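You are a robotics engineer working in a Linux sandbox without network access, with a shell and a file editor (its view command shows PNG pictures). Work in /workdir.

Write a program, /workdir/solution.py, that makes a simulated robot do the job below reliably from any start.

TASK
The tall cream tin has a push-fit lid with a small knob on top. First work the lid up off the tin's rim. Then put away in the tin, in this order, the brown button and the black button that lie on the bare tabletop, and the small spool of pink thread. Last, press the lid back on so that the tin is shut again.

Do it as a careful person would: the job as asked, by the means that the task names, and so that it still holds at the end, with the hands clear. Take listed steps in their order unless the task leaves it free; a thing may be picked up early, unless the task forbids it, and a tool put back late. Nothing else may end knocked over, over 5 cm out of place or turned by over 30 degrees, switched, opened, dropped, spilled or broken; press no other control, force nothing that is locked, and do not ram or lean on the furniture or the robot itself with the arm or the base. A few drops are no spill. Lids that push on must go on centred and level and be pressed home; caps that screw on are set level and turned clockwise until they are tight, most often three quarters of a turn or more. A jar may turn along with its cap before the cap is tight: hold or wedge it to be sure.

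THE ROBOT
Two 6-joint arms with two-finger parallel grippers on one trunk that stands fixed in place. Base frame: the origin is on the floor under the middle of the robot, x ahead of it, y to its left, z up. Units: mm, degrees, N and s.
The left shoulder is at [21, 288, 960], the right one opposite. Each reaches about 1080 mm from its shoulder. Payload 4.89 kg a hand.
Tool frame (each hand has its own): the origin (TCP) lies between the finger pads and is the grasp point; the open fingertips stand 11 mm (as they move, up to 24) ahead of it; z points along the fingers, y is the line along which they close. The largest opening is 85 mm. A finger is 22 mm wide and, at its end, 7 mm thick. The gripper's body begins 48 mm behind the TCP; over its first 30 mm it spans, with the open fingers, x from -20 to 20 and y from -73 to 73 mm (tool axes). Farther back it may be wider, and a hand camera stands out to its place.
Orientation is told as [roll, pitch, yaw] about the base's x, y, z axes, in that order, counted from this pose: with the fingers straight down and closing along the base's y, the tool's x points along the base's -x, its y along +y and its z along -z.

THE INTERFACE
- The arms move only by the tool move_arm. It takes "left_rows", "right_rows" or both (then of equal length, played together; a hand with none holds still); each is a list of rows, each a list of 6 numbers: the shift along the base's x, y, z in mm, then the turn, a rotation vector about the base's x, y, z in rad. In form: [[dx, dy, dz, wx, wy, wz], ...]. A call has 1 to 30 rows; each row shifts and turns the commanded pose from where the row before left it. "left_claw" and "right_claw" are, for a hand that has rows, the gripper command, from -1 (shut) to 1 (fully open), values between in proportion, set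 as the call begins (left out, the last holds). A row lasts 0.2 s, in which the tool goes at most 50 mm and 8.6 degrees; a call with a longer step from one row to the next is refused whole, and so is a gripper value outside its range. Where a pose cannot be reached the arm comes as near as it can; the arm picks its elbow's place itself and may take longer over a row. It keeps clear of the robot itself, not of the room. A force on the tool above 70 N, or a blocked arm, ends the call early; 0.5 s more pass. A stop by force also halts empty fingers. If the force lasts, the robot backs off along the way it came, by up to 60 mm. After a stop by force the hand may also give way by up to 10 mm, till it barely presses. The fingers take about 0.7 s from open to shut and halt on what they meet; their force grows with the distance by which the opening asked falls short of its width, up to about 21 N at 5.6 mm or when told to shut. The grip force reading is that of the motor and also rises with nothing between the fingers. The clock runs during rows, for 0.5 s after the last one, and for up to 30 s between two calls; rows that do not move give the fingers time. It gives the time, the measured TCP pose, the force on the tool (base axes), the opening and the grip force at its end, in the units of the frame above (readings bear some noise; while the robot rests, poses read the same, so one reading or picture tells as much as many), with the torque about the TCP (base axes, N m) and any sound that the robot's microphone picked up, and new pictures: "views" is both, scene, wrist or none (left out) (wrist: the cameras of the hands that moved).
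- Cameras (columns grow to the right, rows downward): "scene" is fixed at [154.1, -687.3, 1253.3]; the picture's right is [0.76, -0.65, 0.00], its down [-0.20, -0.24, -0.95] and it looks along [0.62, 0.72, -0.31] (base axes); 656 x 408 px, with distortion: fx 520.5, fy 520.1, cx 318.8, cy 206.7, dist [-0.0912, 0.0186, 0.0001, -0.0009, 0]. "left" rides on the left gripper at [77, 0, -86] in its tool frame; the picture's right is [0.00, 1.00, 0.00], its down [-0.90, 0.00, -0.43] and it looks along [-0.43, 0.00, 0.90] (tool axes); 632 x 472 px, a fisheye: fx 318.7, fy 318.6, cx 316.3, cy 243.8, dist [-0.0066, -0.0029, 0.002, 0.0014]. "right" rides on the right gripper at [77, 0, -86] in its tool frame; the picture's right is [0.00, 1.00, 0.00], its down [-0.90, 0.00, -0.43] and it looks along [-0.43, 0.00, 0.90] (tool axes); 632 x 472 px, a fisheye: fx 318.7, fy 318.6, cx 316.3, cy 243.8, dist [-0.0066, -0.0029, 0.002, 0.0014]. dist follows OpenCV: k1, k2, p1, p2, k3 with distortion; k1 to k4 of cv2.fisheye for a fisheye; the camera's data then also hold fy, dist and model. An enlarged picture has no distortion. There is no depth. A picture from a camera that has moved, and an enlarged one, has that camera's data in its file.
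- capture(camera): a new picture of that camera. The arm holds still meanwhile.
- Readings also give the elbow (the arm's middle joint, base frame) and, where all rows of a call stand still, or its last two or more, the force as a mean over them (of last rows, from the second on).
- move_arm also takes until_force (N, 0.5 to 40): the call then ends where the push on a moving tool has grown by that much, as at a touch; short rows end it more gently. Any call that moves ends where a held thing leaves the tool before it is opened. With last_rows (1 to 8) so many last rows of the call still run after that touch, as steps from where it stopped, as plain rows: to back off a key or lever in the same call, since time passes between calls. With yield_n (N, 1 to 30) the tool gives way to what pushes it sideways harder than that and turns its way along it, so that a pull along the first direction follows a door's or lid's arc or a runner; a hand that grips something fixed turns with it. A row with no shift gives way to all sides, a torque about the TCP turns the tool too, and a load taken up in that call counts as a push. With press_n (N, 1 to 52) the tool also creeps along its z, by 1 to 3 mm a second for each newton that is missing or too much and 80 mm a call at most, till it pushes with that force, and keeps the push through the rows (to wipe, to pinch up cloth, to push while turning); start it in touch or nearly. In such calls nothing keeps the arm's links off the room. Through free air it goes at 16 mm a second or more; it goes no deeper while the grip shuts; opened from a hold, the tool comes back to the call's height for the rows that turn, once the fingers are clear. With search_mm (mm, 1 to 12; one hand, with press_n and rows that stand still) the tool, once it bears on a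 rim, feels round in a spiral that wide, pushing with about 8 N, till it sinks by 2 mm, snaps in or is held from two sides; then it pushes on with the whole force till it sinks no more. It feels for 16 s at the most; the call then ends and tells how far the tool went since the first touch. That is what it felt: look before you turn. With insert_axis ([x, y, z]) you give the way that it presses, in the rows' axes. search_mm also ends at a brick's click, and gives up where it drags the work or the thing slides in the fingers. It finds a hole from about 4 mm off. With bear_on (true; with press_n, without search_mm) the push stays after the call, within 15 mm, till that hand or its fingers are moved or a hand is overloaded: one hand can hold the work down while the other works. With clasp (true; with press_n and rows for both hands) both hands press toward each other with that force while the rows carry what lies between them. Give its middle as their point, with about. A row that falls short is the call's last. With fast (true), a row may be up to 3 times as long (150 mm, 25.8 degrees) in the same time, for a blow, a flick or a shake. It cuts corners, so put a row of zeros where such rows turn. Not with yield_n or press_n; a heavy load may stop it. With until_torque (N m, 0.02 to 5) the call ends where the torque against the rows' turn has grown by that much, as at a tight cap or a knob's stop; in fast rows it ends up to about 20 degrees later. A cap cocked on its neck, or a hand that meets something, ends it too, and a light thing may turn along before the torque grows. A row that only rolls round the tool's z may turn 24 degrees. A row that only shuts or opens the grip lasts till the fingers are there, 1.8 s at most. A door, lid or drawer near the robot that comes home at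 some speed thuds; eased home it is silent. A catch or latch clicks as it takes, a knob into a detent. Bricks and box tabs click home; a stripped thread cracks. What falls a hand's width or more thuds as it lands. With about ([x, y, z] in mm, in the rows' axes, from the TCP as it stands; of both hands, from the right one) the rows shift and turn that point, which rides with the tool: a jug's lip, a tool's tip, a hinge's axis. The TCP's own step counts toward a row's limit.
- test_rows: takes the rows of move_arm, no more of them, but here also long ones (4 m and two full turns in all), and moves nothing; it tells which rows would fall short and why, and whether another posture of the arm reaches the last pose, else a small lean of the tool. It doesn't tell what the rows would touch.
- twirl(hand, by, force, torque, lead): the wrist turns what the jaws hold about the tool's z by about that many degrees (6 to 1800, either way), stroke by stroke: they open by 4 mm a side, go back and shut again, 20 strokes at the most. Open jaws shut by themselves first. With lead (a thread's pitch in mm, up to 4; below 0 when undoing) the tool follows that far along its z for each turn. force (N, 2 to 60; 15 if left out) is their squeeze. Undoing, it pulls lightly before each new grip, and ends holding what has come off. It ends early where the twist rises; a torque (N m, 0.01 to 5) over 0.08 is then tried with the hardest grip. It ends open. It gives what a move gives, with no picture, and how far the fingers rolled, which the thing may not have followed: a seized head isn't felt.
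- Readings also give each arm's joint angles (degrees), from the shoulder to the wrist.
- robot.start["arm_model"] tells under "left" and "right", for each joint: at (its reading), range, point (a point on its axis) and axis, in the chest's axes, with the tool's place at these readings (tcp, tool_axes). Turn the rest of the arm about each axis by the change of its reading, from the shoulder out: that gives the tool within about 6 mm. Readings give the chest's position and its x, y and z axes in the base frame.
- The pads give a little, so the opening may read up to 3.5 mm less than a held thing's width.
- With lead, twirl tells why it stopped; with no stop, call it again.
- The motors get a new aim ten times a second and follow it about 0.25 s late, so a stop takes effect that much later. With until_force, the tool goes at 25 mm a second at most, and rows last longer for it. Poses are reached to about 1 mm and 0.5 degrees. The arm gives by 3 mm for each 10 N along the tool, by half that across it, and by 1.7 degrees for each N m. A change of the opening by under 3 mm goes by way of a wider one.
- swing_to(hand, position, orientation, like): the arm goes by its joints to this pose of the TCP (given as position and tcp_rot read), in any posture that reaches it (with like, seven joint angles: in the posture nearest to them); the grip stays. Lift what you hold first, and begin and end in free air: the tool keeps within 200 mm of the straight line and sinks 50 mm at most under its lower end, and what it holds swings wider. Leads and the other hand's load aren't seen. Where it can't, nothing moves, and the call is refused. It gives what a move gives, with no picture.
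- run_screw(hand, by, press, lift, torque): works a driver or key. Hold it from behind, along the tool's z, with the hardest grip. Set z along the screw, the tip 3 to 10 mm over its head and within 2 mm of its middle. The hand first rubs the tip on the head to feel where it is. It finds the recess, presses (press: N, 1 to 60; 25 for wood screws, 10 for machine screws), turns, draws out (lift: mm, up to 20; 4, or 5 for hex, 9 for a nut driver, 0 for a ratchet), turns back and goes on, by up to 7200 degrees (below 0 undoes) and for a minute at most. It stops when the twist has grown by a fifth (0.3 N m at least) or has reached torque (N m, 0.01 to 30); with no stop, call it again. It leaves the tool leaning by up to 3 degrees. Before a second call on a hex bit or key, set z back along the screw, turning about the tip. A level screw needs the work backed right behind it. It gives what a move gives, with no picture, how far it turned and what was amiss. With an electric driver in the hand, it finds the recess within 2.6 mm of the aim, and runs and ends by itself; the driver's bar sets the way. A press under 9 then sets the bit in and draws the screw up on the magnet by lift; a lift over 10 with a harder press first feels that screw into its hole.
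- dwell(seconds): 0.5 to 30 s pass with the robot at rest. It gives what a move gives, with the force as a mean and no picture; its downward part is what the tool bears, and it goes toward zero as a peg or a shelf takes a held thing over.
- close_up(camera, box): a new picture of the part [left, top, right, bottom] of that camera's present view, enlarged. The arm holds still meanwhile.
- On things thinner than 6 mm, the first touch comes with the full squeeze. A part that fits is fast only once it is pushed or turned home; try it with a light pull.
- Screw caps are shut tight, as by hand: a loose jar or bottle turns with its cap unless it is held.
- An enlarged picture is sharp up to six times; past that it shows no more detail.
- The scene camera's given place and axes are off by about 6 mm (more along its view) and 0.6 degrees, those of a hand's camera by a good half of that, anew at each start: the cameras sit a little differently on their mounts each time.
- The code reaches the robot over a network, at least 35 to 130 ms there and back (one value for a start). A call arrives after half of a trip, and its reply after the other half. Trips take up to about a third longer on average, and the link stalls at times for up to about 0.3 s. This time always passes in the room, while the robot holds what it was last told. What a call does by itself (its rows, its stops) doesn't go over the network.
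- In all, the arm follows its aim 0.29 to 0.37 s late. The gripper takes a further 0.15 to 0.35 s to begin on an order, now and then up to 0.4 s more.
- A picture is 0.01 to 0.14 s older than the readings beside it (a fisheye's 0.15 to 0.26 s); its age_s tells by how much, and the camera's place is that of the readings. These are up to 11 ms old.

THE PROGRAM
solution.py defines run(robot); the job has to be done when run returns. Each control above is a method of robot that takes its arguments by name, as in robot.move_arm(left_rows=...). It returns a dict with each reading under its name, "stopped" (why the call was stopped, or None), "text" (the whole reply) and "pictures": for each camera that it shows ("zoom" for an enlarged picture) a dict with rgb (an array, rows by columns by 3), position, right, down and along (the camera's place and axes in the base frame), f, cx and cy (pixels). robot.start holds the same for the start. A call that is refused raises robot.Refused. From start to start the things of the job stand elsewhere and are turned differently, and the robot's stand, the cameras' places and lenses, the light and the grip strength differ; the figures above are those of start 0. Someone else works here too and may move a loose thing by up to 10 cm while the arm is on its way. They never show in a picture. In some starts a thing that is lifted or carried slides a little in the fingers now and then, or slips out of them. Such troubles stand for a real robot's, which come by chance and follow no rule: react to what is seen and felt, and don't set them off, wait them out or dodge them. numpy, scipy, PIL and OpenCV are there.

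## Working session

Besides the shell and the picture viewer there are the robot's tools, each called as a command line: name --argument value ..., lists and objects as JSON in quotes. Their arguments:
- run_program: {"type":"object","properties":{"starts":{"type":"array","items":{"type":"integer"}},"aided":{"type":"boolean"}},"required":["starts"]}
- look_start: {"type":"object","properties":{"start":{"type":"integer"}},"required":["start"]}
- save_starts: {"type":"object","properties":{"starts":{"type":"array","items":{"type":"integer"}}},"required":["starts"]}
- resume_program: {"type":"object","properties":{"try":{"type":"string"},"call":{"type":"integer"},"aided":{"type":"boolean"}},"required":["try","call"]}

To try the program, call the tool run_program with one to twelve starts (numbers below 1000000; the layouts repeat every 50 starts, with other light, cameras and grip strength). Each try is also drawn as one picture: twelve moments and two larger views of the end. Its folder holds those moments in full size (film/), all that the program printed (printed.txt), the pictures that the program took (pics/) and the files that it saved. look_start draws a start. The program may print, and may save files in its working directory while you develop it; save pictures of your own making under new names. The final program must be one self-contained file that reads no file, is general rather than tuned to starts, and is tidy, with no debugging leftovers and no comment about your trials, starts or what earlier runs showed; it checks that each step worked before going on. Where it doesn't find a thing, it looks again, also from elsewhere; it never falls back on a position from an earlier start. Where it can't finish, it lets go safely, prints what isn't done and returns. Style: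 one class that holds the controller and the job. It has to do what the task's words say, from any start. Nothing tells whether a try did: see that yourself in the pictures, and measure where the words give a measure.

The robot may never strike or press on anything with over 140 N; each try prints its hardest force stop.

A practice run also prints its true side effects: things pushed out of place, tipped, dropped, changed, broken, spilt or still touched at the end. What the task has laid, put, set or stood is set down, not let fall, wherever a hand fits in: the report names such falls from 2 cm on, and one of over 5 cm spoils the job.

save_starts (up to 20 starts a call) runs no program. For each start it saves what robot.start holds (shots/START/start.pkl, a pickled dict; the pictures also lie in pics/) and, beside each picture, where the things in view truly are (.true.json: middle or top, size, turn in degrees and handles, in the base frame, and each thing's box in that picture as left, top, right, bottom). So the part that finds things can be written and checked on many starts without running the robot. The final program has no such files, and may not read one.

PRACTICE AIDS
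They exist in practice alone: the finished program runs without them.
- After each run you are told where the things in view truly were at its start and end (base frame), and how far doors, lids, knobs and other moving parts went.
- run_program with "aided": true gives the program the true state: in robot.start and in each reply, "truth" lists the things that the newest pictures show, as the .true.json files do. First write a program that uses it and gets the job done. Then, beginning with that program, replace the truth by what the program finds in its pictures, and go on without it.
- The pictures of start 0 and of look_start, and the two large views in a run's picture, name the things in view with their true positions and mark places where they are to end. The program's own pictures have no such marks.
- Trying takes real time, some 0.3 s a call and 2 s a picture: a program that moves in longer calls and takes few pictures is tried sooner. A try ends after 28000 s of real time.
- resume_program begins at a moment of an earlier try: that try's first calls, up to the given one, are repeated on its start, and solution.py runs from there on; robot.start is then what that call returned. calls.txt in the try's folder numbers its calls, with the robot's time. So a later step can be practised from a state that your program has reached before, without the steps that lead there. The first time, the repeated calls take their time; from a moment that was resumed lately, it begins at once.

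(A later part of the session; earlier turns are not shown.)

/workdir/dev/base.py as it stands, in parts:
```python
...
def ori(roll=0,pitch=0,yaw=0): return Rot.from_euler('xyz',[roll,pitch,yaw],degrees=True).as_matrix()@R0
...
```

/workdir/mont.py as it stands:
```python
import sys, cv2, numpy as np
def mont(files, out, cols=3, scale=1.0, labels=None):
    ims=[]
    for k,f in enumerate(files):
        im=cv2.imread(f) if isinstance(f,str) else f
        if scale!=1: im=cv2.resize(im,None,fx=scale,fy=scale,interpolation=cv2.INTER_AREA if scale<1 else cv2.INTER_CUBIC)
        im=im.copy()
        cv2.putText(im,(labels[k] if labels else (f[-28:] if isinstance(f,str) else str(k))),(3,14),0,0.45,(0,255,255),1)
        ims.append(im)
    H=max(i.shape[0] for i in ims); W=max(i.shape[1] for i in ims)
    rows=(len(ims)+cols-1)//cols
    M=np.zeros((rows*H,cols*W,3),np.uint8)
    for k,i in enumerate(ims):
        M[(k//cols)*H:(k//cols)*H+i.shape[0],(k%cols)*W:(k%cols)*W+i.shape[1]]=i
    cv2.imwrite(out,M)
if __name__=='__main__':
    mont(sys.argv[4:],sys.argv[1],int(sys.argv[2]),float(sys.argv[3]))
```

resume_program --try "005_start2" --call 20 --aided true

```text
start 2: the program ran to its end; ended at 48 s after 4 calls; force stops 0; side effects: none; picture: runs/008_start2/film.png
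truly, at the start (base frame, mm): button tin middle [774.0, -290.0, 827.0], turned -151.0 degrees; button middle [784.0, -165.0, 762.0], turned -83.0 degrees; button middle [866.0, -87.0, 762.0], turned 100.0 degrees; thread spool middle [834.0, 32.0, 781.0], turned -146.0 degrees; lid middle [774.0, -290.0, 903.0], turned -151.0 degrees
truly, at the end (base frame, mm): button tin middle [774.0, -290.0, 827.0], turned -151.0 degrees; button middle [774.0, -290.0, 766.0], turned -69.0 degrees; button middle [866.0, -87.0, 762.0], turned 100.0 degrees; thread spool middle [834.0, 32.0, 781.0], turned -146.0 degrees; lid middle [760.0, -471.0, 782.0], turned -151.0 degrees; wrapped thread roll middle [1047.0, -359.0, 791.0], turned 90.0 degrees; wrapped thread roll middle [1061.0, -210.0, 787.0], turned 90.0 degrees; strip of clear wrapping film middle [1116.0, -186.0, 767.0], its own corners [[1112.0, -242.0, 766.0], [1139.0, -154.0, 793.0], [1127.0, -133.0, 770.0], [1107.0, -214.0, 784.0]], 76% lying open; wrapped thread roll middle [1143.0, -352.0, 789.0], turned 90.0 degrees; presser lever middle [1076.0, -608.0, 980.0], turned to -0.0 degrees (shut 0.0, open 70.0); zip tape middle [1107.0, -107.0, 764.0], turned to 0.3 degrees (shut 0.0, open 100.0)
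truly, parts that move: zip tape turns from 0 (shut) to 100 (open) degrees: 0.3 at the start, 0.3 to 0.3 on the way, 0.3 at the end; presser lever turns from 0 (shut) to 70 (open) degrees: -0 at the start, -0 to -0 on the way, -0 at the end; bobbin cover slides from 0 (shut) to 68 (open) mm: 0 at the start, 0 to 0 on the way, 0 at the end; thread tension nut turns from -150 (shut) to 150 (open) degrees: 0 at the start, 0 to 0 on the way, 0 at the end; needle bar slides from 0 (shut) to 23 (open) mm: 0 at the start, 0 to 0 on the way, 0 at the end; presser bar slides from 0 (shut) to 12 (open) mm: -0 at the start, -0 to -0 on the way, -0 at the end; roller foot turns from 0 (shut) to 360 (open) degrees: 0 at the start, 0 to 0 on the way, 0 at the end; zip tape turns from 0 (shut) to 100 (open) degrees: 0.3 at the start, 0.3 to 0.3 on the way, 0.3 at the end
 t 43.7 r [773.8, -290.2, 951.1] [0.1, -0.1, 0.0] F [0.3, 0.4, 0.2] T [0.04, 0.03, 0.0] w 30.3  
 t 45.4 r [773.9, -290.2, 951.1] [0.1, -0.1, 0.0] F [-0.04, -0.2, -0.04] T [-0.01, -0.01, 0.03] w 30.3  
   truth [('button tin', [774.0, -290.0, 827.0], 0), ('button', [774.0, -290.0, 766.0], 0), ('button', [866.0, -87.0, 762.0], 0), ('thread spool', [834.0, 32.0, 781.0], 0), ('lid', [760.0, -471.0, 782.0], 0)]
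```

resume_program --try "005_start2" --call 18 --aided true

```text
start 2: the program ran to its end; ended at 43 s after 4 calls; force stops 0; side effects: none; picture: runs/009_start2/film.png
truly, at the start (base frame, mm): button tin middle [774.0, -290.0, 827.0], turned -151.0 degrees; button middle [784.0, -165.0, 762.0], turned -83.0 degrees; button middle [866.0, -87.0, 762.0], turned 100.0 degrees; thread spool middle [834.0, 32.0, 781.0], turned -146.0 degrees; lid middle [774.0, -290.0, 903.0], turned -151.0 degrees
truly, at the end (base frame, mm): button tin middle [774.0, -289.0, 827.0], turned -151.0 degrees; button middle [762.0, -267.0, 766.0], turned 124.0 degrees; button middle [866.0, -87.0, 762.0], turned 100.0 degrees; thread spool middle [834.0, 32.0, 781.0], turned -146.0 degrees; lid middle [760.0, -471.0, 782.0], turned -151.0 degrees; wrapped thread roll middle [1047.0, -359.0, 791.0], turned 90.0 degrees; wrapped thread roll middle [1061.0, -210.0, 787.0], turned 90.0 degrees; strip of clear wrapping film middle [1116.0, -186.0, 767.0], its own corners [[1112.0, -242.0, 766.0], [1139.0, -154.0, 793.0], [1127.0, -133.0, 770.0], [1107.0, -214.0, 784.0]], 76% lying open; wrapped thread roll middle [1143.0, -352.0, 789.0], turned 90.0 degrees; presser lever middle [1076.0, -608.0, 980.0], turned to -0.0 degrees (shut 0.0, open 70.0); zip tape middle [1107.0, -107.0, 764.0], turned to 0.3 degrees (shut 0.0, open 100.0)
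truly, parts that move: zip tape turns from 0 (shut) to 100 (open) degrees: 0.3 at the start, 0.3 to 0.3 on the way, 0.3 at the end; presser lever turns from 0 (shut) to 70 (open) degrees: -0 at the start, -0 to -0 on the way, -0 at the end; bobbin cover slides from 0 (shut) to 68 (open) mm: 0 at the start, 0 to 0 on the way, 0 at the end; thread tension nut turns from -150 (shut) to 150 (open) degrees: 0 at the start, 0 to 0 on the way, 0 at the end; needle bar slides from 0 (shut) to 23 (open) mm: 0 at the start, 0 to 0 on the way, 0 at the end; presser bar slides from 0 (shut) to 12 (open) mm: -0 at the start, -0 to -0 on the way, -0 at the end; roller foot turns from 0 (shut) to 360 (open) degrees: 0 at the start, 0 to 0 on the way, 0 at the end; zip tape turns from 0 (shut) to 100 (open) degrees: 0.3 at the start, 0.3 to 0.3 on the way, 0.3 at the end
 t 38.5 r [774.1, -290.5, 950.1] [0.1, -0.1, 0.0] F [-0.3, 0.0, 0.3] T [0.0, -0.01, 0.04] w 21.5  
 t 40.6 r [774.1, -290.4, 950.2] [0.1, -0.1, 0.0] F [0.03, -0.05, 0.03] T [0.0, 0.0, 0.01] w 30.4  thud
   truth [('button tin', [774.0, -289.0, 827.0], 0), ('button', [762.0, -267.0, 766.0], 180), ('button', [866.0, -87.0, 762.0], 0), ('thread spool', [834.0, 32.0, 781.0], 0), ('lid', [760.0, -471.0, 782.0], 0)]
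```

```bash
cd /workdir; ls runs
```

```text
003_start0
004_start0
005_start2
006_start2
007_start2
008_start2
009_start2
```

```bash
cd /workdir; cat > dev/collect.py <<'E'
import numpy as np, cv2, pickle
from scipy.spatial.transform import Rotation as Rot
DOWN=np.diag([-1.,1,-1])
def axes(q):
    return (Rot.from_rotvec([q[5],-q[4],0],degrees=True)*Rot.from_euler('z',q[3],degrees=True)).as_matrix()@DOWN
def pose(p,yaw=0,tilt=0): return np.r_[p,yaw,tilt*np.cos(np.radians(yaw)),tilt*np.sin(np.radians(yaw))]
BASE={'left':np.array([60,420.]),'right':np.array([60,-420.])}
def stretch(h,q):
    z=axes(q)[:,2]; w=q[:3]-242*z; d=w[:2]-BASE[h]; s=1 if h=='left' else -1
    a=np.arctan2(d[1],d[0])+s*np.arcsin(134/np.linalg.norm(d))
    n=np.array([-np.sin(a),np.cos(a),0]); u=np.cross(z,n); u/=np.linalg.norm(u)
    w1=w-100*u+s*134*n
    return np.linalg.norm(w1-np.r_[BASE[h],960])
class C:
    def __init__(s,r):
        s.r=r; s.last=r.start; s.log=[]
        s.cmd={h:pose(r.start[h+'_position']) for h in BASE}
    def move(s,h,q,width=None,still=2):
        a=s.cmd[h]; n=int(np.ceil(max(np.linalg.norm(q[:3]-a[:3])/45,(abs(q[3]-a[3])+np.linalg.norm(q[4:]-a[4:]))/8,1)))
        P=np.linspace(a,q,n+1)
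        rows=[[*map(float,P[i+1,:3]-P[i,:3]),*map(float,Rot.from_matrix(axes(P[i+1])@axes(P[i]).T).as_rotvec())] for i in range(n)]+[[0.]*6]*still
        while rows:
            k={h+'_rows':rows[:30]}; rows=rows[30:]
            if width is not None: k[h+'_claw']=width/42.5-1
            s.last=s.r.move_arm(**k)
        s.cmd[h]=q.copy()
        e=np.linalg.norm(np.array(s.last[h+'_position'])-q[:3])
        if e>2 or s.last['stopped']: print('ERR',h,q.round(),e,s.last['stopped'],stretch(h,q))
    def shot(s,h,tag):
        o=s.r.capture(camera=h)
        s.log.append(dict(tag=tag,hand=h,pic=o['pictures'][h],truth=o.get('truth'),read={k:v for k,v in s.last.items() if k not in('pictures','truth')}))
        for t in o['truth']:
            if t['name'] in('button','thread spool','button tin'): s.T.setdefault(t['name'],[]).append(t['centre'])
def run(robot):
    c=C(robot); c.T={}
    home={h:pose([480,s*420,1130]) for h,s in(('left',1),('right',-1))}
    for h in home: c.move(h,home[h],still=0)
    for h,s in(('left',1),('right',-1)):
        for k,q in enumerate([pose([700,s*340,1040],s*55,0),pose([790,s*230,1060],0,0),pose([750,s*90,1040],-s*80,0),pose([720,s*130,1030],-s*10,28)]):
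            c.move(h,q); c.shot(h,f's{k}')
        c.move(h,home[h],still=0)
    T=robot.start['truth']
    for t in T[:4]:
        p=np.array(t['centre']); h=min(BASE,key=lambda h:np.linalg.norm(p[:2]-BASE[h]))
        tin=t['name']=='button tin'
        yaw=np.degrees(np.arctan2(*(p[:2]-BASE[h])[::-1]))
        for z in ([985] if tin else [985,860]):
            if z<900 and np.linalg.norm(p[:2]-np.array(T[0]['centre'][:2]))<170: continue
            for tilt in range(0,40,2):
                q=pose([p[0],p[1],985],yaw,tilt)
                if stretch(h,q)<803: break
            q[2]=z
            c.move(h,q,width=45); c.shot(h,t['name']+str(z))
        q[2]=985; c.move(h,q,still=0); c.move(h,home[h],still=0)
    pickle.dump(dict(log=c.log,truth=T),open('log.pkl','wb'))
E
cp dev/collect.py solution.py
```

```text
(no output)
```

run_program --starts '[1,3,4,6,7,8]' --aided true

```text
start 1: the program ran to its end; ended at 78 s after 42 calls; force stops 0; side effects: none; picture: runs/010_start1/film.png
truly, at the start (base frame, mm): button tin middle [911.0, -169.0, 827.0], turned 36.0 degrees; button middle [778.0, 42.0, 762.0], turned 36.0 degrees; button middle [948.0, 215.0, 762.0], turned 98.0 degrees; thread spool middle [912.0, 63.0, 781.0], turned 9.0 degrees; lid middle [911.0, -169.0, 903.0], turned 36.0 degrees
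truly, at the end (base frame, mm): button tin middle [911.0, -169.0, 827.0], turned 36.0 degrees; button middle [778.0, 42.0, 762.0], turned 36.0 degrees; button middle [948.0, 215.0, 762.0], turned 98.0 degrees; thread spool middle [912.0, 63.0, 781.0], turned 9.0 degrees
truly, parts that move: zip tape turns from 0 (shut) to 100 (open) degrees: 0.3 at the start, 0.3 to 0.3 on the way, 0.3 at the end; zip tape turns from 0 (shut) to 100 (open) degrees: 0 at the start, 0 to 0 on the way, 0 at the end; zip tape turns from 0 (shut) to 100 (open) degrees: 0.1 at the start, 0.1 to 0.1 on the way, 0.1 at the end; zip tape turns from 0 (shut) to 100 (open) degrees: 0.2 at the start, 0.2 to 0.2 on the way, 0.2 at the end; zip tape turns from 0 (shut) to 100 (open) degrees: -0 at the start, -0 to -0 on the way, -0 at the end; lower zip slider slides from 0 (shut) to 344 (open) mm: -0 at the start, -0 to -0 on the way, -0 at the end; zip tape turns from 0 (shut) to 100 (open) degrees: -0 at the start, -0 to -0 on the way, -0 at the end; zip tape turns from 0 (shut) to 100 (open) degrees: 0 at the start, 0 to 0 on the way, 0 at the end
ERR left [ 480.  420. 1130.    0.    0.    0.] 2.4535688292770335 None 508.5056050656012
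ERR right [ 480. -420. 1130.    0.    0.    0.] 4.397726685459187 None 508.5056050656012
ERR left [ 700.  340. 1040.   55.    0.    0.] 2.034698994937582 None 620.9239432967428
ERR left [ 480.  420. 1130.    0.    0.    0.] 3.1874754901017996 None 508.5056050656012
ERR right [ 790. -230. 1060.    0.    0.    0.] 2.1748563170931523 None 727.697275016632
ERR right [ 480. -420. 1130.    0.    0.    0.] 4.8785243670601846 None 508.5056050656012
ERR right [ 911. -169.  985.   16.    6.    2.] 2.709243436828785 None 794.173141267856
ERR right [ 911. -169.  985.   16.    6.    2.] 3.003331483536237 None 794.173141267856
ERR right [ 480. -420. 1130.    0.    0.    0.] 5.546169849544904 None 508.5056050656012
ERR left [778.  42. 985. -28.   0.  -0.] 3.0495901363953477 None 749.4561427944
ERR left [778.  42. 860. -28.   0.  -0.] 3.6510272527057377 None 714.5344708075742
ERR left [ 480.  420. 1130.    0.    0.    0.] 2.0223748416156475 None 508.5056050656012
ERR left [948. 215. 985. -13.  10.  -2.] 3.8639358172723224 None 799.2772681549387
ERR left [948. 215. 985. -13.  10.  -2.] 4.2544094772365 None 799.2772681549387
ERR left [ 480.  420. 1130.    0.    0.    0.] 3.1160872901766523 None 508.5056050656012
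ERR left [912.  63. 985. -23.  11.  -5.] 3.640054944640262 None 802.35087185926
ERR left [912.  63. 860. -23.  11.  -5.] 2.1283796653793114 None 774.0173562232161
ERR left [912.  63. 985. -23.  11.  -5.] 3.5860842154082024 None 802.35087185926
ERR left [ 480.  420. 1130.    0.    0.    0.] 2.3600847442411648 None 508.5056050656012

start 3: the program ran to its end; ended at 69 s after 42 calls; force stops 0; side effects: none; picture: runs/010_start3/film.png
truly, at the start (base frame, mm): button tin middle [941.0, 35.0, 827.0], turned -131.0 degrees; button middle [766.0, -123.0, 762.0], turned 73.0 degrees; button middle [893.0, 295.0, 762.0], turned -4.0 degrees; thread spool middle [872.0, 339.0, 781.0], turned -22.0 degrees
truly, at the end (base frame, mm): button tin middle [941.0, 35.0, 827.0], turned -131.0 degrees; button middle [766.0, -123.0, 762.0], turned 73.0 degrees; button middle [893.0, 295.0, 762.0], turned -4.0 degrees; thread spool middle [872.0, 339.0, 781.0], turned -22.0 degrees
truly, parts that move: zip tape turns from 0 (shut) to 100 (open) degrees: 0.3 at the start, 0.3 to 0.3 on the way, 0.3 at the end; zip tape turns from 0 (shut) to 100 (open) degrees: 0.2 at the start, 0.2 to 0.2 on the way, 0.2 at the end; zip tape turns from 0 (shut) to 100 (open) degrees: -0 at the start, -0 to -0 on the way, -0 at the end; zip tape turns from 0 (shut) to 100 (open) degrees: 0 at the start, 0 to 0 on the way, 0 at the end; zip tape turns from 0 (shut) to 100 (open) degrees: 0 at the start, 0 to 0 on the way, 0 at the end; zip tape turns from 0 (shut) to 100 (open) degrees: -0 at the start, -0 to -0 on the way, -0 at the end; zip tape turns from 0 (shut) to 100 (open) degrees: 0.1 at the start, 0.1 to 0.1 on the way, 0.1 at the end; zip tape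 turns from 0 (shut) to 100 (open) degrees: -0.1 at the start, -0.1 to -0.1 on the way, -0.1 at the end
ERR left [941.  35. 985. -24.  20.  -9.] 2.5573423705088847 None 796.3705036235074
ERR left [941.  35. 985. -24.  20.  -9.] 2.4839484696748184 None 796.3705036235074
ERR left [872. 339. 985.  -6.   0.  -0.] 2.4859605789312087 None 753.8218896202297

start 4: the program ran to its end; ended at 66 s after 42 calls; force stops 0; side effects: none; picture: runs/010_start4/film.png
truly, at the start (base frame, mm): button tin middle [870.0, -31.0, 827.0], turned 141.0 degrees; button middle [685.0, 140.0, 762.0], turned 49.0 degrees; button middle [652.0, 146.0, 762.0], turned 128.0 degrees; thread spool middle [746.0, 303.0, 781.0], turned 78.0 degrees
truly, at the end (base frame, mm): button tin middle [870.0, -31.0, 827.0], turned 141.0 degrees; button middle [685.0, 140.0, 762.0], turned 49.0 degrees; button middle [652.0, 146.0, 762.0], turned 128.0 degrees; thread spool middle [746.0, 303.0, 781.0], turned 78.0 degrees
truly, parts that move: zip tape turns from 0 (shut) to 100 (open) degrees: 0.3 at the start, -0 to 0.3 on the way, -0 at the end; presser lever turns from 0 (shut) to 70 (open) degrees: -0 at the start, -0 to -0 on the way, -0 at the end; thread tension nut turns from -150 (shut) to 150 (open) degrees: 0 at the start, 0 to 0 on the way, 0 at the end; bobbin cover slides from 0 (shut) to 68 (open) mm: 0 at the start, 0 to 0 on the way, 0 at the end; zip tape turns from 0 (shut) to 100 (open) degrees: 0.3 at the start, 0.3 to 0.3 on the way, 0.3 at the end; zip tape turns from 0 (shut) to 100 (open) degrees: 0.2 at the start, 0.2 to 0.2 on the way, 0.2 at the end; zip tape turns from 0 (shut) to 100 (open) degrees: 0.1 at the start, 0.1 to 0.1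 on the way, 0.1 at the end; zip tape turns from 0 (shut) to 100 (open) degrees: 0 at the start, 0 to 0 on the way, 0 at the end
ERR left [ 700.  340. 1040.   55.    0.    0.] 2.3494680248941964 None 620.9239432967428
ERR left [ 480.  420. 1130.    0.    0.    0.] 3.0935416596515393 None 508.5056050656012
ERR left [ 480.  420. 1130.    0.    0.    0.] 2.3108440016583485 None 508.5056050656012
ERR left [746. 303. 860. -10.   0.  -0.] 2.0880613017821275 None 599.9303526831684
ERR left [746. 303. 985. -10.   0.  -0.] 2.59999999999997 None 641.1251266878804

start 6: the program ran to its end; ended at 68 s after 38 calls; force stops 0; side effects: none; picture: runs/010_start6/film.png
truly, at the start (base frame, mm): button tin middle [980.0, -43.0, 827.0], turned -156.0 degrees; button middle [962.0, 115.0, 762.0], turned 57.0 degrees; button middle [876.0, 87.0, 762.0], turned -71.0 degrees; thread spool middle [789.0, 297.0, 781.0], turned -71.0 degrees
truly, at the end (base frame, mm): button tin middle [980.0, -43.0, 827.0], turned -156.0 degrees; button middle [962.0, 115.0, 762.0], turned 57.0 degrees; button middle [876.0, 87.0, 762.0], turned -71.0 degrees; thread spool middle [789.0, 297.0, 781.0], turned -71.0 degrees
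truly, parts that move: zip tape turns from 0 (shut) to 100 (open) degrees: 0.3 at the start, 0.3 to 0.3 on the way, 0.3 at the end; zip tape turns from 0 (shut) to 100 (open) degrees: 0 at the start, 0 to 0 on the way, 0 at the end; zip tape turns from 0 (shut) to 100 (open) degrees: 0.2 at the start, 0.2 to 0.2 on the way, 0.2 at the end; zip tape turns from 0 (shut) to 100 (open) degrees: 0.1 at the start, 0.1 to 0.1 on the way, 0.1 at the end; zip tape turns from 0 (shut) to 100 (open) degrees: -0.1 at the start, -0.1 to -0.1 on the way, -0.1 at the end; zip tape turns from 0 (shut) to 100 (open) degrees: -0 at the start, -0 to -0 on the way, -0 at the end; zip tape turns from 0 (shut) to 100 (open) degrees: -0 at the start, -0 to -0 on the way, -0 at the end; zip tape turns from 0 (shut) to 100 (open) degrees: -0 at the start, -0 to -0 on the way, -0 at the end

start 7: the program ran to its end; ended at 67 s after 42 calls; force stops 0; side effects: none; picture: runs/010_start7/film.png
truly, at the start (base frame, mm): button tin middle [748.0, -254.0, 827.0], turned -62.0 degrees; button middle [880.0, -130.0, 762.0], turned -105.0 degrees; button middle [697.0, 9.0, 762.0], turned 120.0 degrees; thread spool middle [656.0, 320.0, 781.0], turned 67.0 degrees; lid middle [748.0, -254.0, 903.0], turned -62.0 degrees
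truly, at the end (base frame, mm): button tin middle [748.0, -254.0, 827.0], turned -62.0 degrees; button middle [880.0, -130.0, 762.0], turned -105.0 degrees; button middle [697.0, 9.0, 762.0], turned 120.0 degrees; thread spool middle [656.0, 320.0, 781.0], turned 67.0 degrees; lid middle [748.0, -254.0, 903.0], turned -62.0 degrees
truly, parts that move: zip tape turns from 0 (shut) to 100 (open) degrees: 0.3 at the start, 0.3 to 0.3 on the way, 0.3 at the end; zip tape turns from 0 (shut) to 100 (open) degrees: 0 at the start, 0 to 0 on the way, 0 at the end; zip tape turns from 0 (shut) to 100 (open) degrees: 0.3 at the start, 0.3 to 0.3 on the way, 0.3 at the end; zip tape turns from 0 (shut) to 100 (open) degrees: 0.1 at the start, 0.1 to 0.1 on the way, 0.1 at the end; zip tape turns from 0 (shut) to 100 (open) degrees: 0.2 at the start, 0.2 to 0.2 on the way, 0.2 at the end; zip tape turns from 0 (shut) to 100 (open) degrees: -0 at the start, -0 to -0 on the way, -0 at the end; zip tape turns from 0 (shut) to 100 (open) degrees: -0 at the start, -0 to -0 on the way, -0 at the end; zip tape turns from 0 (shut) to 100 (open) degrees: 0 at the start, 0 to 0 on the way, 0 at the end

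start 8: the program ran to its end; ended at 68 s after 42 calls; force stops 0; side effects: none; picture: runs/010_start8/film.png
truly, at the start (base frame, mm): button tin middle [752.0, -392.0, 827.0], turned -99.0 degrees; button middle [854.0, -155.0, 762.0], turned -93.0 degrees; button middle [876.0, -4.0, 762.0], turned -9.0 degrees; thread spool middle [888.0, 125.0, 781.0], turned 20.0 degrees; lid middle [752.0, -392.0, 903.0], turned -99.0 degrees
truly, at the end (base frame, mm): button tin middle [752.0, -392.0, 827.0], turned -99.0 degrees; button middle [854.0, -155.0, 762.0], turned -93.0 degrees; button middle [876.0, -4.0, 762.0], turned -9.0 degrees; thread spool middle [888.0, 125.0, 781.0], turned 20.0 degrees; lid middle [752.0, -392.0, 903.0], turned -99.0 degrees
truly, parts that move: zip tape turns from 0 (shut) to 100 (open) degrees: 0.3 at the start, 0.3 to 0.3 on the way, 0.3 at the end; presser lever turns from 0 (shut) to 70 (open) degrees: -0 at the start, -0 to -0 on the way, -0 at the end; thread tension nut turns from -150 (shut) to 150 (open) degrees: 0 at the start, 0 to 0 on the way, 0 at the end; bobbin cover slides from 0 (shut) to 68 (open) mm: 0 at the start, 0 to 0 on the way, 0 at the end; zip tape turns from 0 (shut) to 100 (open) degrees: 0.3 at the start, 0.3 to 0.3 on the way, 0.3 at the end; zip tape turns from 0 (shut) to 100 (open) degrees: 0 at the start, 0 to 0 on the way, 0 at the end; zip tape turns from 0 (shut) to 100 (open) degrees: 0.1 at the start, 0.1 to 0.1 on the way, 0.1 at the end; zip tape turns from 0 (shut) to 100 (open) degrees: 0.2 at the start, 0.2 to 0.2 on the way, 0.2 at the end
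ERR right [ 480. -420. 1130.    0.    0.    0.] 2.8913664589601495 None 508.5056050656012
ERR right [ 700. -340. 1040.  -55.    0.   -0.] 2.3958297101421704 None 620.9239432967428
ERR right [ 790. -230. 1060.    0.    0.    0.] 2.7676705006196287 None 727.697275016632
ERR right [ 720. -130. 1030.   10.   28.    5.] 2.4879710609249837 None 560.4085295240135
ERR right [ 752. -392.  985.    2.    0.    0.] 4.7053161424074155 None 638.032254304061
ERR right [ 752. -392.  985.    2.    0.    0.] 4.5628938186199175 None 638.032254304061
ERR right [ 480. -420. 1130.    0.    0.    0.] 4.349712634186305 None 508.5056050656012
ERR right [ 854. -155.  985.   18.    0.    0.] 2.435159132377175 None 773.7842535976322
ERR right [ 854. -155.  985.   18.    0.    0.] 4.509988913511877 None 773.7842535976322
ERR right [ 480. -420. 1130.    0.    0.    0.] 2.785677655436739 None 508.5056050656012
ERR right [876.  -4. 985.  27.  11.   5.] 4.943682837723333 None 794.7776582810226
ERR right [876.  -4. 860.  27.  11.   5.] 2.9999999999999543 None 766.1634234799252
ERR right [876.  -4. 985.  27.  11.   5.] 3.136877428271574 None 794.7776582810226
ERR left [888. 125. 985. -20.   4.  -1.] 2.808914381037604 None 795.3896726606628
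ERR left [888. 125. 860. -20.   4.  -1.] 2.565151067676155 None 763.7996624487794
ERR left [ 480.  420. 1130.    0.    0.    0.] 2.3790754506741245 None 508.5056050656012
```

```bash
cd /workdir; python3 - <<'E'
import pickle,numpy as np,sys
sys.path.insert(0,'dev'); from base import *
np.set_printoptions(precision=2,suppress=True)
for r in ['010_start1','010_start8']:
  for e in pickle.load(open(f'runs/{r}/log.pkl','rb'))['log']:
    h=e['hand'];p=e['pic'];R=ori(*e['read'][h+'_tcp_rot']);t=np.array(e['read'][h+'_position'])
    C=np.c_[p['right'],p['down'],p['along']]
    print(r[-2:],e['tag'][:9],h,t,e['read'][h+'_tcp_rot'],R.T@(p['position']-t),Rot.from_matrix(R.T@C).as_euler('xyz',degrees=True))
E
python3 mont.py view/a.jpg 4 0.75 $(ls runs/010_start8/pics/*.png | grep -v 000_ | head -15)
```

```text
t1 s0 left [ 701.8  339.7 1039.1] [0.2, 0.2, 55.0] [ 76.58   0.61 -87.53] [-25.45   0.06  89.95]
t1 s1 left [ 789.1  230.6 1059.6] [0.0, 0.0, -0.1] [ 77.5    0.66 -87.4 ] [-25.42  -0.03  90.03]
t1 s2 left [ 748.3   90.2 1040.8] [0.1, 0.2, -80.1] [ 77.63  -0.26 -87.33] [-25.5   -0.08  89.93]
t1 s3 left [ 720.5  129.6 1029.8] [0.0, -28.1, -9.9] [ 76.87   0.65 -87.75] [-25.43  -0.01  89.97]
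t1 s0 right [ 699.3 -340.8 1039.2] [0.0, -0.1, -55.0] [ 77.22  -1.01 -86.83] [-25.48  -0.07  89.94]
t1 s1 right [ 792.  -229.2 1059.7] [0.0, 0.0, -0.1] [ 77.7   -0.14 -87.  ] [-25.37  -0.06  89.99]
t1 s2 right [ 750.   -88.5 1038.9] [0.2, 0.2, 80.0] [ 77.4    1.03 -86.83] [-25.48   0.07  90.  ]
t1 s3 right [ 721. -131. 1030.] [0.3, -28.1, 9.9] [ 77.21   0.24 -87.37] [-25.35  -0.07  89.96]
t1 button ti right [ 908.7 -170.3  985.6] [0.0, -5.8, 16.2] [ 78.18   0.58 -87.05] [-25.49  -0.03  89.95]
t1 button985 left [779.9  40.  983.7] [0.1, 0.1, -27.6] [ 77.46   0.81 -87.26] [-25.47  -0.07  89.97]
t1 button860 left [780.6  42.9 857.6] [0.1, 0.1, -27.6] [ 77.85   0.49 -87.46] [-25.47  -0.07  89.98]
t1 button985 left [944.6 214.1 983.4] [0.0, -9.8, -13.1] [ 77.44   0.45 -87.35] [-25.48  -0.01  89.95]
t1 button860 left [948.2 213.2 859.6] [0.1, -9.9, -13.1] [ 77.16   0.52 -87.47] [-25.4   -0.09  89.95]
t1 thread sp left [912.6  63.8 981.5] [0.0, -11.8, -22.6] [ 77.27   0.16 -87.55] [-25.46  -0.01  89.95]
t1 thread sp left [911.   62.2 861.7] [0.0, -11.8, -22.6] [ 77.2    0.29 -87.64] [-25.45  -0.01  89.93]
t8 s0 left [ 699.8  338.6 1039.6] [-0.2, 0.0, 54.9] [ 76.44  -1.11 -87.8 ] [-25.55  -0.04  89.95]
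t8 s1 left [ 790.   228.8 1059.9] [-0.1, 0.0, -0.1] [ 75.6    0.02 -87.4 ] [-25.55  -0.01  89.97]
t8 s2 left [ 749.6   90.5 1039. ] [-0.1, 0.1, -80.2] [ 76.3    0.82 -88.07] [-25.51   0.05  89.9 ]
t8 s3 left [ 720.6  130.8 1029.3] [-0.1, -28.0, -10.2] [ 75.32  -0.27 -87.05] [-25.63   0.03  89.93]
t8 s0 right [ 700.3 -337.7 1040.6] [0.1, -0.1, -55.0] [ 76.58   1.27 -87.33] [-25.52   0.11  89.94]
t8 s1 right [ 790.3 -227.4 1060.9] [0.0, -0.1, 0.1] [ 75.95   0.93 -87.23] [-25.58  -0.01  89.96]
t8 s2 right [ 749.5  -89.8 1040.7] [-0.2, 0.1, 79.7] [ 76.11  -0.69 -86.97] [-25.45  -0.07  89.97]
t8 s3 right [ 720.3 -132.3 1029.1] [0.0, -27.9, 10.0] [ 75.45   0.81 -86.34] [-25.61  -0.04  90.  ]
t8 button ti right [ 749.1 -388.3  985.2] [-0.1, -0.2, 2.3] [ 75.63   0.5  -86.87] [-25.54   0.02  89.94]
t8 button985 right [ 853.4 -156.4  983.1] [0.2, -0.1, 18.6] [ 75.27   0.36 -86.93] [-25.55  -0.04  89.96]
t8 button860 right [ 853.9 -153.7  859.5] [0.2, -0.1, 18.6] [ 75.77   0.74 -87.23] [-25.59  -0.05  89.97]
t8 button985 right [876.2  -5.8 980.4] [0.2, -12.2, 27.0] [ 75.53   0.29 -87.23] [-25.54  -0.08  89.97]
t8 button860 right [876.4  -5.  857.2] [0.2, -12.2, 27.0] [ 75.4    0.29 -86.79] [-25.54  -0.07  89.99]
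t8 thread sp left [890.3 124.8 983.4] [-0.2, -4.0, -19.4] [ 75.96   0.12 -87.61] [-25.62   0.01  89.97]
t8 thread sp left [889.5 126.7 858.8] [-0.2, -4.1, -19.4] [ 75.8   -0.2  -87.84] [-25.56   0.02  89.96]
```

View /workdir/view/a.jpg

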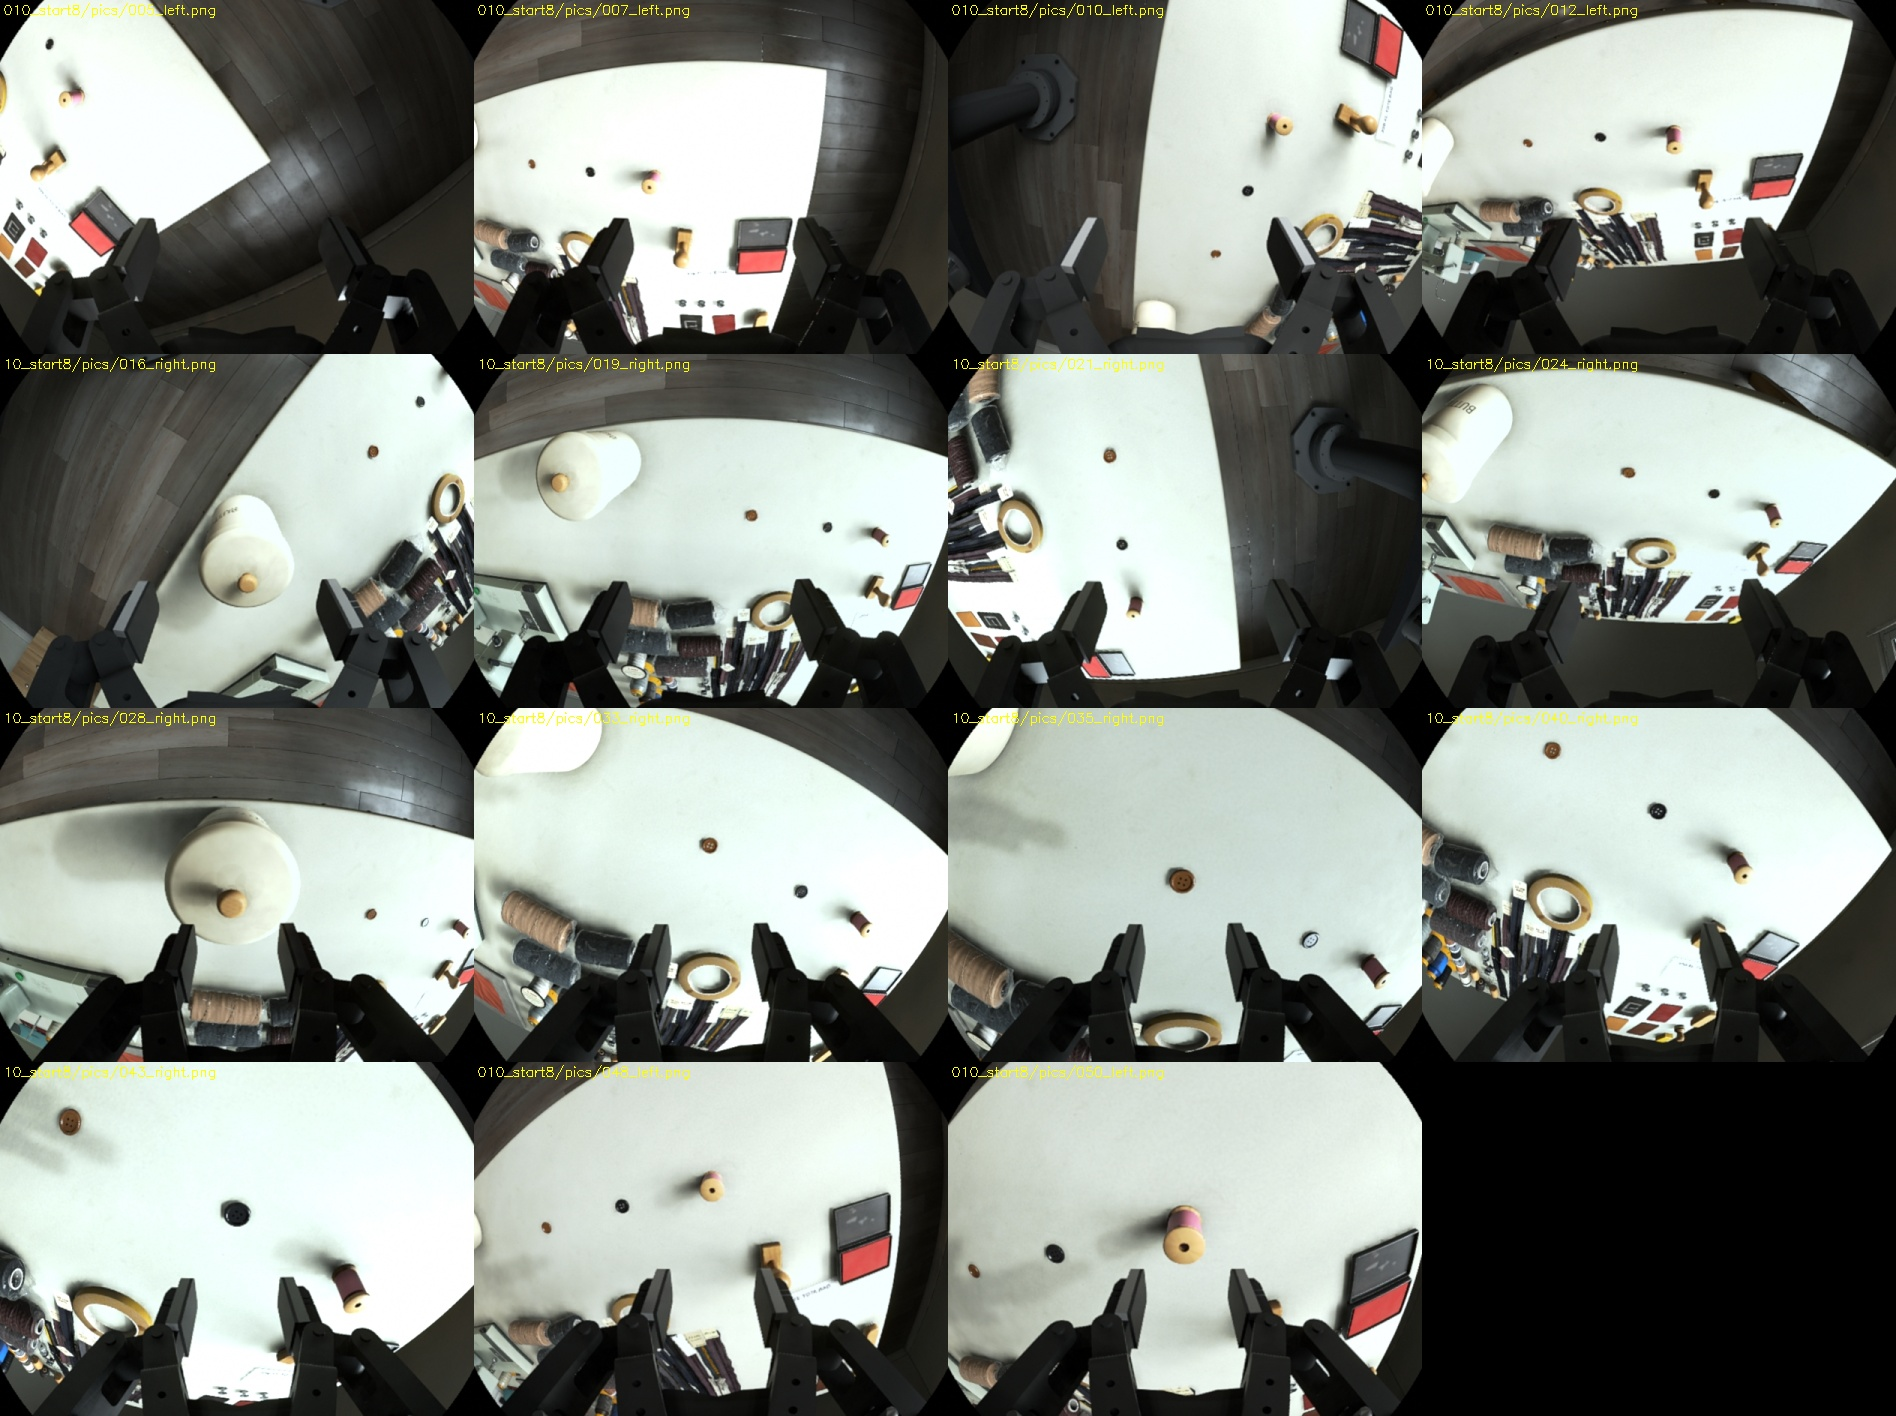

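```bash
cd /workdir; cat > dev/ba.py <<'E'
import pickle,numpy as np,sys,cv2,glob,time,itertools
sys.path.insert(0,'dev'); from base import ori
from scipy.spatial.transform import Rotation as Rot
from scipy.optimize import least_squares
np.set_printoptions(precision=2,suppress=True,linewidth=200)
def K(p): return np.array([[p['f'],0,p['cx']],[0,p['fy'],p['cy']],[0,0,1.]])
def rays(p,uv):
    m=(uv-[p['cx'],p['cy']])/[p['f'],p['fy']]; td=np.linalg.norm(m,axis=1); t=td.copy(); k=p['dist']
    for _ in range(6): t=td/(1+k[0]*t**2+k[1]*t**4+k[2]*t**6+k[3]*t**8)
    return np.c_[m*(np.sin(t)/td)[:,None],np.cos(t)]
sift=cv2.SIFT_create(contrastThreshold=0.015,enable_precise_upscale=True)
def feats(p,off):
    g=cv2.cvtColor(p['rgb'],cv2.COLOR_RGB2GRAY); g=(255*(g/255.)**0.6).astype(np.uint8)
    kp,d=sift.detectAndCompute(g,None)
    return rays(p,np.array([k.pt for k in kp])+off),d
def poses(e,mode):
    p=e['pic'];h=e['hand']
    if mode=='cam': return np.array(p['position']),np.c_[p['right'],p['down'],p['along']]
    R=ori(*e['read'][h+'_tcp_rot']);t=np.array(e['read'][h+'_position'])
    return t+R@[76.5,0,-87],R@Rot.from_euler('xyz',[-25.5,0,90],degrees=True).as_matrix()
def ba(E,mode,off=0):
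    F=[feats(e['pic'],off) for e in E]; P=[poses(e,mode) for e in E]; M=[]
    for i,j in itertools.combinations(range(len(E)),2):
        m=[a for a,b in cv2.BFMatcher().knnMatch(F[i][1],F[j][1],k=2) if a.distance<.8*b.distance]
        if m: M.append((i,j,F[i][0][[a.queryIdx for a in m]],F[j][0][[a.trainIdx for a in m]]))
    def res(x):
        D=Rot.from_rotvec(x[3:],degrees=True).as_matrix(); out=[]
        for i,j,a,b in M:
            A=a@(P[i][1]@D).T;B=b@(P[j][1]@D).T;t=P[j][0]+P[j][1]@x[:3]-P[i][0]-P[i][1]@x[:3]
            na=np.cross(t,A);nb=np.cross(t,B)
            out.append(319*(na*B).sum(1)/np.sqrt((na**2).sum(1)+(nb**2).sum(1)))
        return np.concatenate(out)
    x=np.zeros(6);ok=abs(res(x))<12
    for sc in(3,1,.4):
        s=least_squares(lambda x:np.r_[res(x)[ok],x[:3]/8,x[3:]/.8],x,loss='cauchy',f_scale=sc);x=s.x
    r=res(x);J=s.jac
    return x,(abs(r)<1).sum(),len(r),np.median(abs(r[abs(r)<2])),np.sqrt(np.diag(np.linalg.inv(J.T@J)))*.3
if __name__=='__main__':
  for f in sorted(glob.glob('runs/010_*/log.pkl')):
    L=pickle.load(open(f,'rb'))['log']
    for h in('left','right'):
        E=[e for e in L if e['hand']==h]
        for mode,n,off in(('cam',4,0),('tcp',4,0),('cam',99,0),('cam',99,.5),('tcp',99,0)):
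            x,a,b,m,sd=ba(E[:n],mode,off)
            print(f[9:15],h[0],mode,len(E[:n]),off,x,a,b,round(m,3),sd)
E
time python3 dev/ba.py
```

```text
start1 l cam 4 0 [ 0.86 -0.18  2.84  0.03  0.32  0.24] 148 595 0.231 [0.38 0.38 0.47 0.04 0.08 0.14]
start1 l tcp 4 0 [ 0.9  -0.54  3.13  0.06  0.29  0.24] 149 595 0.245 [0.37 0.39 0.46 0.04 0.09 0.15]
start1 l cam 10 0 [1.13 0.91 3.14 0.15 0.39 0.09] 1141 4761 0.254 [0.14 0.22 0.27 0.02 0.01 0.02]
start1 l cam 10 0.5 [1.05 0.57 3.14 0.22 0.3  0.09] 1145 4761 0.253 [0.14 0.2  0.23 0.02 0.01 0.02]
start1 l tcp 10 0 [0.97 0.34 3.78 0.19 0.36 0.11] 1155 4761 0.264 [0.13 0.18 0.27 0.01 0.01 0.02]
start1 r cam 4 0 [ 1.48  1.98 -1.58 -0.27 -0.38  0.09] 281 744 0.216 [0.19 0.33 0.44 0.03 0.04 0.06]
start1 r tcp 4 0 [ 1.96  1.44 -1.53 -0.26 -0.39  0.01] 280 744 0.213 [0.2  0.34 0.4  0.03 0.04 0.06]
start1 r cam 5 0 [ 0.83  1.37 -2.01 -0.34 -0.39  0.17] 523 1305 0.251 [0.19 0.31 0.44 0.02 0.02 0.04]
start1 r cam 5 0.5 [ 0.86  1.16 -1.9  -0.25 -0.48  0.17] 527 1305 0.24 [0.17 0.27 0.43 0.02 0.02 0.04]
start1 r tcp 5 0 [ 1.89  1.59 -1.6  -0.26 -0.45  0.11] 535 1305 0.249 [0.16 0.29 0.38 0.02 0.02 0.04]
start3 l cam 4 0 [-0.34  2.52 -1.   -0.12  0.05  0.04] 220 603 0.18 [0.26 0.29 0.34 0.03 0.05 0.08]
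start3 l tcp 4 0 [-0.61  3.97 -2.42 -0.02 -0.05  0.12] 219 603 0.228 [0.29 0.32 0.35 0.03 0.05 0.09]
start3 l cam 9 0 [-0.78  2.07 -1.73 -0.22  0.06  0.11] 929 3288 0.259 [0.16 0.21 0.25 0.02 0.02 0.02]
start3 l cam 9 0.5 [-0.87  1.75 -1.55 -0.15 -0.02  0.1 ] 930 3288 0.258 [0.16 0.21 0.24 0.02 0.02 0.02]
start3 l tcp 9 0 [-0.64  3.01 -2.13 -0.11  0.02  0.02] 915 3288 0.279 [0.18 0.23 0.25 0.02 0.02 0.02]
start3 r cam 4 0 [ 1.29  0.02  7.8  -0.23 -0.16 -0.12] 244 730 0.269 [0.17 0.35 0.46 0.03 0.05 0.09]
start3 r tcp 4 0 [ 0.82 -3.19 11.43 -0.3  -0.25  0.06] 245 730 0.264 [0.17 0.33 0.44 0.03 0.05 0.08]
start3 r cam 6 0 [ 1.39 -0.26  8.1  -0.26 -0.13 -0.18] 479 1634 0.226 [0.12 0.26 0.36 0.03 0.03 0.04]
start3 r cam 6 0.5 [ 1.3  -0.67  8.11 -0.2  -0.23 -0.16] 479 1634 0.22 [0.16 0.25 0.37 0.03 0.03 0.04]
start3 r tcp 6 0 [ 1.94 -2.7  11.22 -0.3  -0.32  0.02] 481 1634 0.25 [0.23 0.28 0.39 0.03 0.04 0.04]
start4 l cam 4 0 [-0.49  3.02 -5.5   0.19 -0.03  0.53] 219 666 0.352 [0.32 0.4  0.4  0.04 0.07 0.14]
start4 l tcp 4 0 [ 0.56  2.15 -3.85  0.26  0.04  0.28] 214 666 0.33 [0.35 0.39 0.4  0.04 0.06 0.12]
start4 l cam 10 0 [ 0.02  2.8  -5.64  0.14  0.1   0.28] 1335 5395 0.408 [0.07 0.16 0.14 0.02 0.02 0.02]
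start4 l cam 10 0.5 [-0.02  2.62 -5.6   0.22  0.02  0.27] 1335 5395 0.407 [0.07 0.16 0.16 0.02 0.02 0.02]
start4 l tcp 10 0 [ 0.68  1.59 -4.27  0.14  0.05  0.27] 1380 5395 0.417 [0.1  0.18 0.17 0.02 0.01 0.02]
start4 r cam 4 0 [ 1.08  0.27 -4.57  0.1   0.09  0.08] 274 659 0.236 [0.32 0.33 0.37 0.03 0.05 0.07]
start4 r tcp 4 0 [ 0.84 -0.51 -4.41  0.05  0.15  0.02] 279 659 0.231 [0.26 0.33 0.4  0.03 0.05 0.07]
start4 r cam 5 0 [ 0.79  0.13 -4.57  0.09  0.1   0.11] 416 1012 0.231 [0.28 0.31 0.36 0.03 0.03 0.03]
start4 r cam 5 0.5 [ 0.37 -0.39 -4.47  0.13  0.05  0.11] 417 1012 0.237 [0.27 0.31 0.37 0.03 0.03 0.03]
start4 r tcp 5 0 [ 0.72 -0.83 -4.44  0.02  0.05  0.18] 412 1012 0.236 [0.23 0.29 0.38 0.02 0.02 0.04]
start6 l cam 4 0 [ 1.33  1.59 -0.24 -0.08  0.03  0.48] 193 606 0.316 [0.35 0.39 0.52 0.04 0.05 0.1 ]
start6 l tcp 4 0 [ 1.48 -0.29  2.22 -0.05  0.11  0.35] 194 606 0.314 [0.36 0.39 0.54 0.04 0.05 0.1 ]
start6 l cam 8 0 [ 0.83  0.38  0.43 -0.17  0.16  0.34] 900 2925 0.292 [0.16 0.21 0.22 0.02 0.02 0.02]
start6 l cam 8 0.5 [ 0.79  0.11  0.43 -0.1   0.08  0.33] 900 2925 0.28 [0.14 0.2  0.2  0.02 0.01 0.02]
start6 l tcp 8 0 [ 1.23 -0.59  1.84 -0.12  0.13  0.37] 900 2925 0.293 [0.16 0.17 0.17 0.02 0.01 0.02]
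start6 r cam 4 0 [ 0.67  1.58 -0.75 -0.08 -0.28 -0.1 ] 225 659 0.242 [0.24 0.35 0.41 0.03 0.04 0.07]
start6 r tcp 4 0 [ 0.94  3.36 -0.72  0.15 -0.22 -0.21] 229 659 0.272 [0.16 0.28 0.41 0.02 0.04 0.06]
start6 r cam 5 0 [ 0.62  1.8  -1.23 -0.09 -0.23 -0.17] 386 1001 0.251 [0.24 0.31 0.26 0.02 0.02 0.03]
start6 r cam 5 0.5 [ 0.58  1.45 -1.01 -0.01 -0.32 -0.17] 388 1001 0.263 [0.26 0.29 0.26 0.02 0.02 0.03]
start6 r tcp 5 0 [ 0.84  3.29 -2.21  0.07 -0.21 -0.25] 385 1001 0.286 [0.26 0.32 0.28 0.02 0.02 0.03]
start7 l cam 4 0 [ 5.55  1.09  3.85 -0.04  0.01 -0.17] 181 505 0.338 [0.41 0.48 0.5  0.05 0.08 0.12]
start7 l tcp 4 0 [ 4.99  1.58  2.53 -0.05 -0.02 -0.02] 182 505 0.285 [0.38 0.48 0.42 0.05 0.07 0.11]
start7 l cam 8 0 [ 4.42  2.75  2.85  0.06 -0.04  0.13] 667 2298 0.278 [0.17 0.2  0.23 0.02 0.02 0.03]
start7 l cam 8 0.5 [ 4.36  2.7   2.86  0.15 -0.13  0.13] 666 2298 0.272 [0.18 0.21 0.23 0.02 0.02 0.03]
start7 l tcp 8 0 [ 4.78  3.11  2.11  0.1  -0.15  0.22] 667 2298 0.262 [0.22 0.28 0.24 0.02 0.03 0.03]
start7 r cam 4 0 [ 0.39 -0.7  -5.82  0.28 -0.01  0.39] 327 687 0.29 [0.25 0.3  0.32 0.03 0.05 0.08]
start7 r tcp 4 0 [ 0.28 -1.05 -5.75  0.29  0.05  0.37] 328 687 0.282 [0.24 0.3  0.29 0.03 0.04 0.08]
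start7 r cam 7 0 [ 0.4  -0.96 -6.03  0.23 -0.04  0.43] 837 2274 0.293 [0.15 0.21 0.26 0.02 0.02 0.03]
start7 r cam 7 0.5 [ 0.35 -1.24 -5.96  0.3  -0.13  0.44] 835 2274 0.292 [0.16 0.21 0.27 0.02 0.02 0.03]
start7 r tcp 7 0 [-0.03 -1.25 -5.99  0.23  0.06  0.38] 840 2274 0.29 [0.13 0.19 0.25 0.02 0.02 0.03]
start8 l cam 4 0 [-2.26  3.    2.06 -0.1  -0.24  0.81] 247 776 0.281 [0.29 0.34 0.32 0.03 0.04 0.07]
start8 l tcp 4 0 [-1.86  2.05  3.45 -0.1  -0.12  0.55] 247 776 0.256 [0.29 0.33 0.33 0.03 0.04 0.06]
start8 l cam 6 0 [-1.71  2.56  1.53 -0.17 -0.11  0.53] 557 1797 0.265 [0.21 0.28 0.38 0.02 0.03 0.05]
start8 l cam 6 0.5 [-1.92  2.24  1.62 -0.11 -0.19  0.55] 557 1797 0.264 [0.2  0.27 0.38 0.02 0.03 0.05]
start8 l tcp 6 0 [-1.62  1.46  3.06 -0.18 -0.02  0.37] 561 1797 0.276 [0.12 0.29 0.38 0.02 0.02 0.04]
start8 r cam 4 0 [ 0.2  -1.4   3.37  0.27  0.27  0.61] 354 835 0.265 [0.24 0.25 0.34 0.02 0.05 0.09]
start8 r tcp 4 0 [ 0.98 -1.85  3.43  0.27  0.23  0.64] 354 835 0.271 [0.23 0.25 0.34 0.02 0.05 0.08]
start8 r cam 9 0 [ 0.19 -1.61  3.05  0.24  0.21  0.67] 1201 4291 0.254 [0.11 0.17 0.23 0.01 0.02 0.02]
start8 r cam 9 0.5 [ 0.08 -1.88  3.11  0.31  0.13  0.67] 1196 4291 0.248 [0.11 0.17 0.23 0.01 0.01 0.02]
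start8 r tcp 9 0 [ 0.83 -2.04  3.49  0.26  0.27  0.57] 1197 4291 0.266 [0.1  0.17 0.24 0.01 0.01 0.02]
real	1m1.356s
user	1m24.229s
sys	0m4.880s
```

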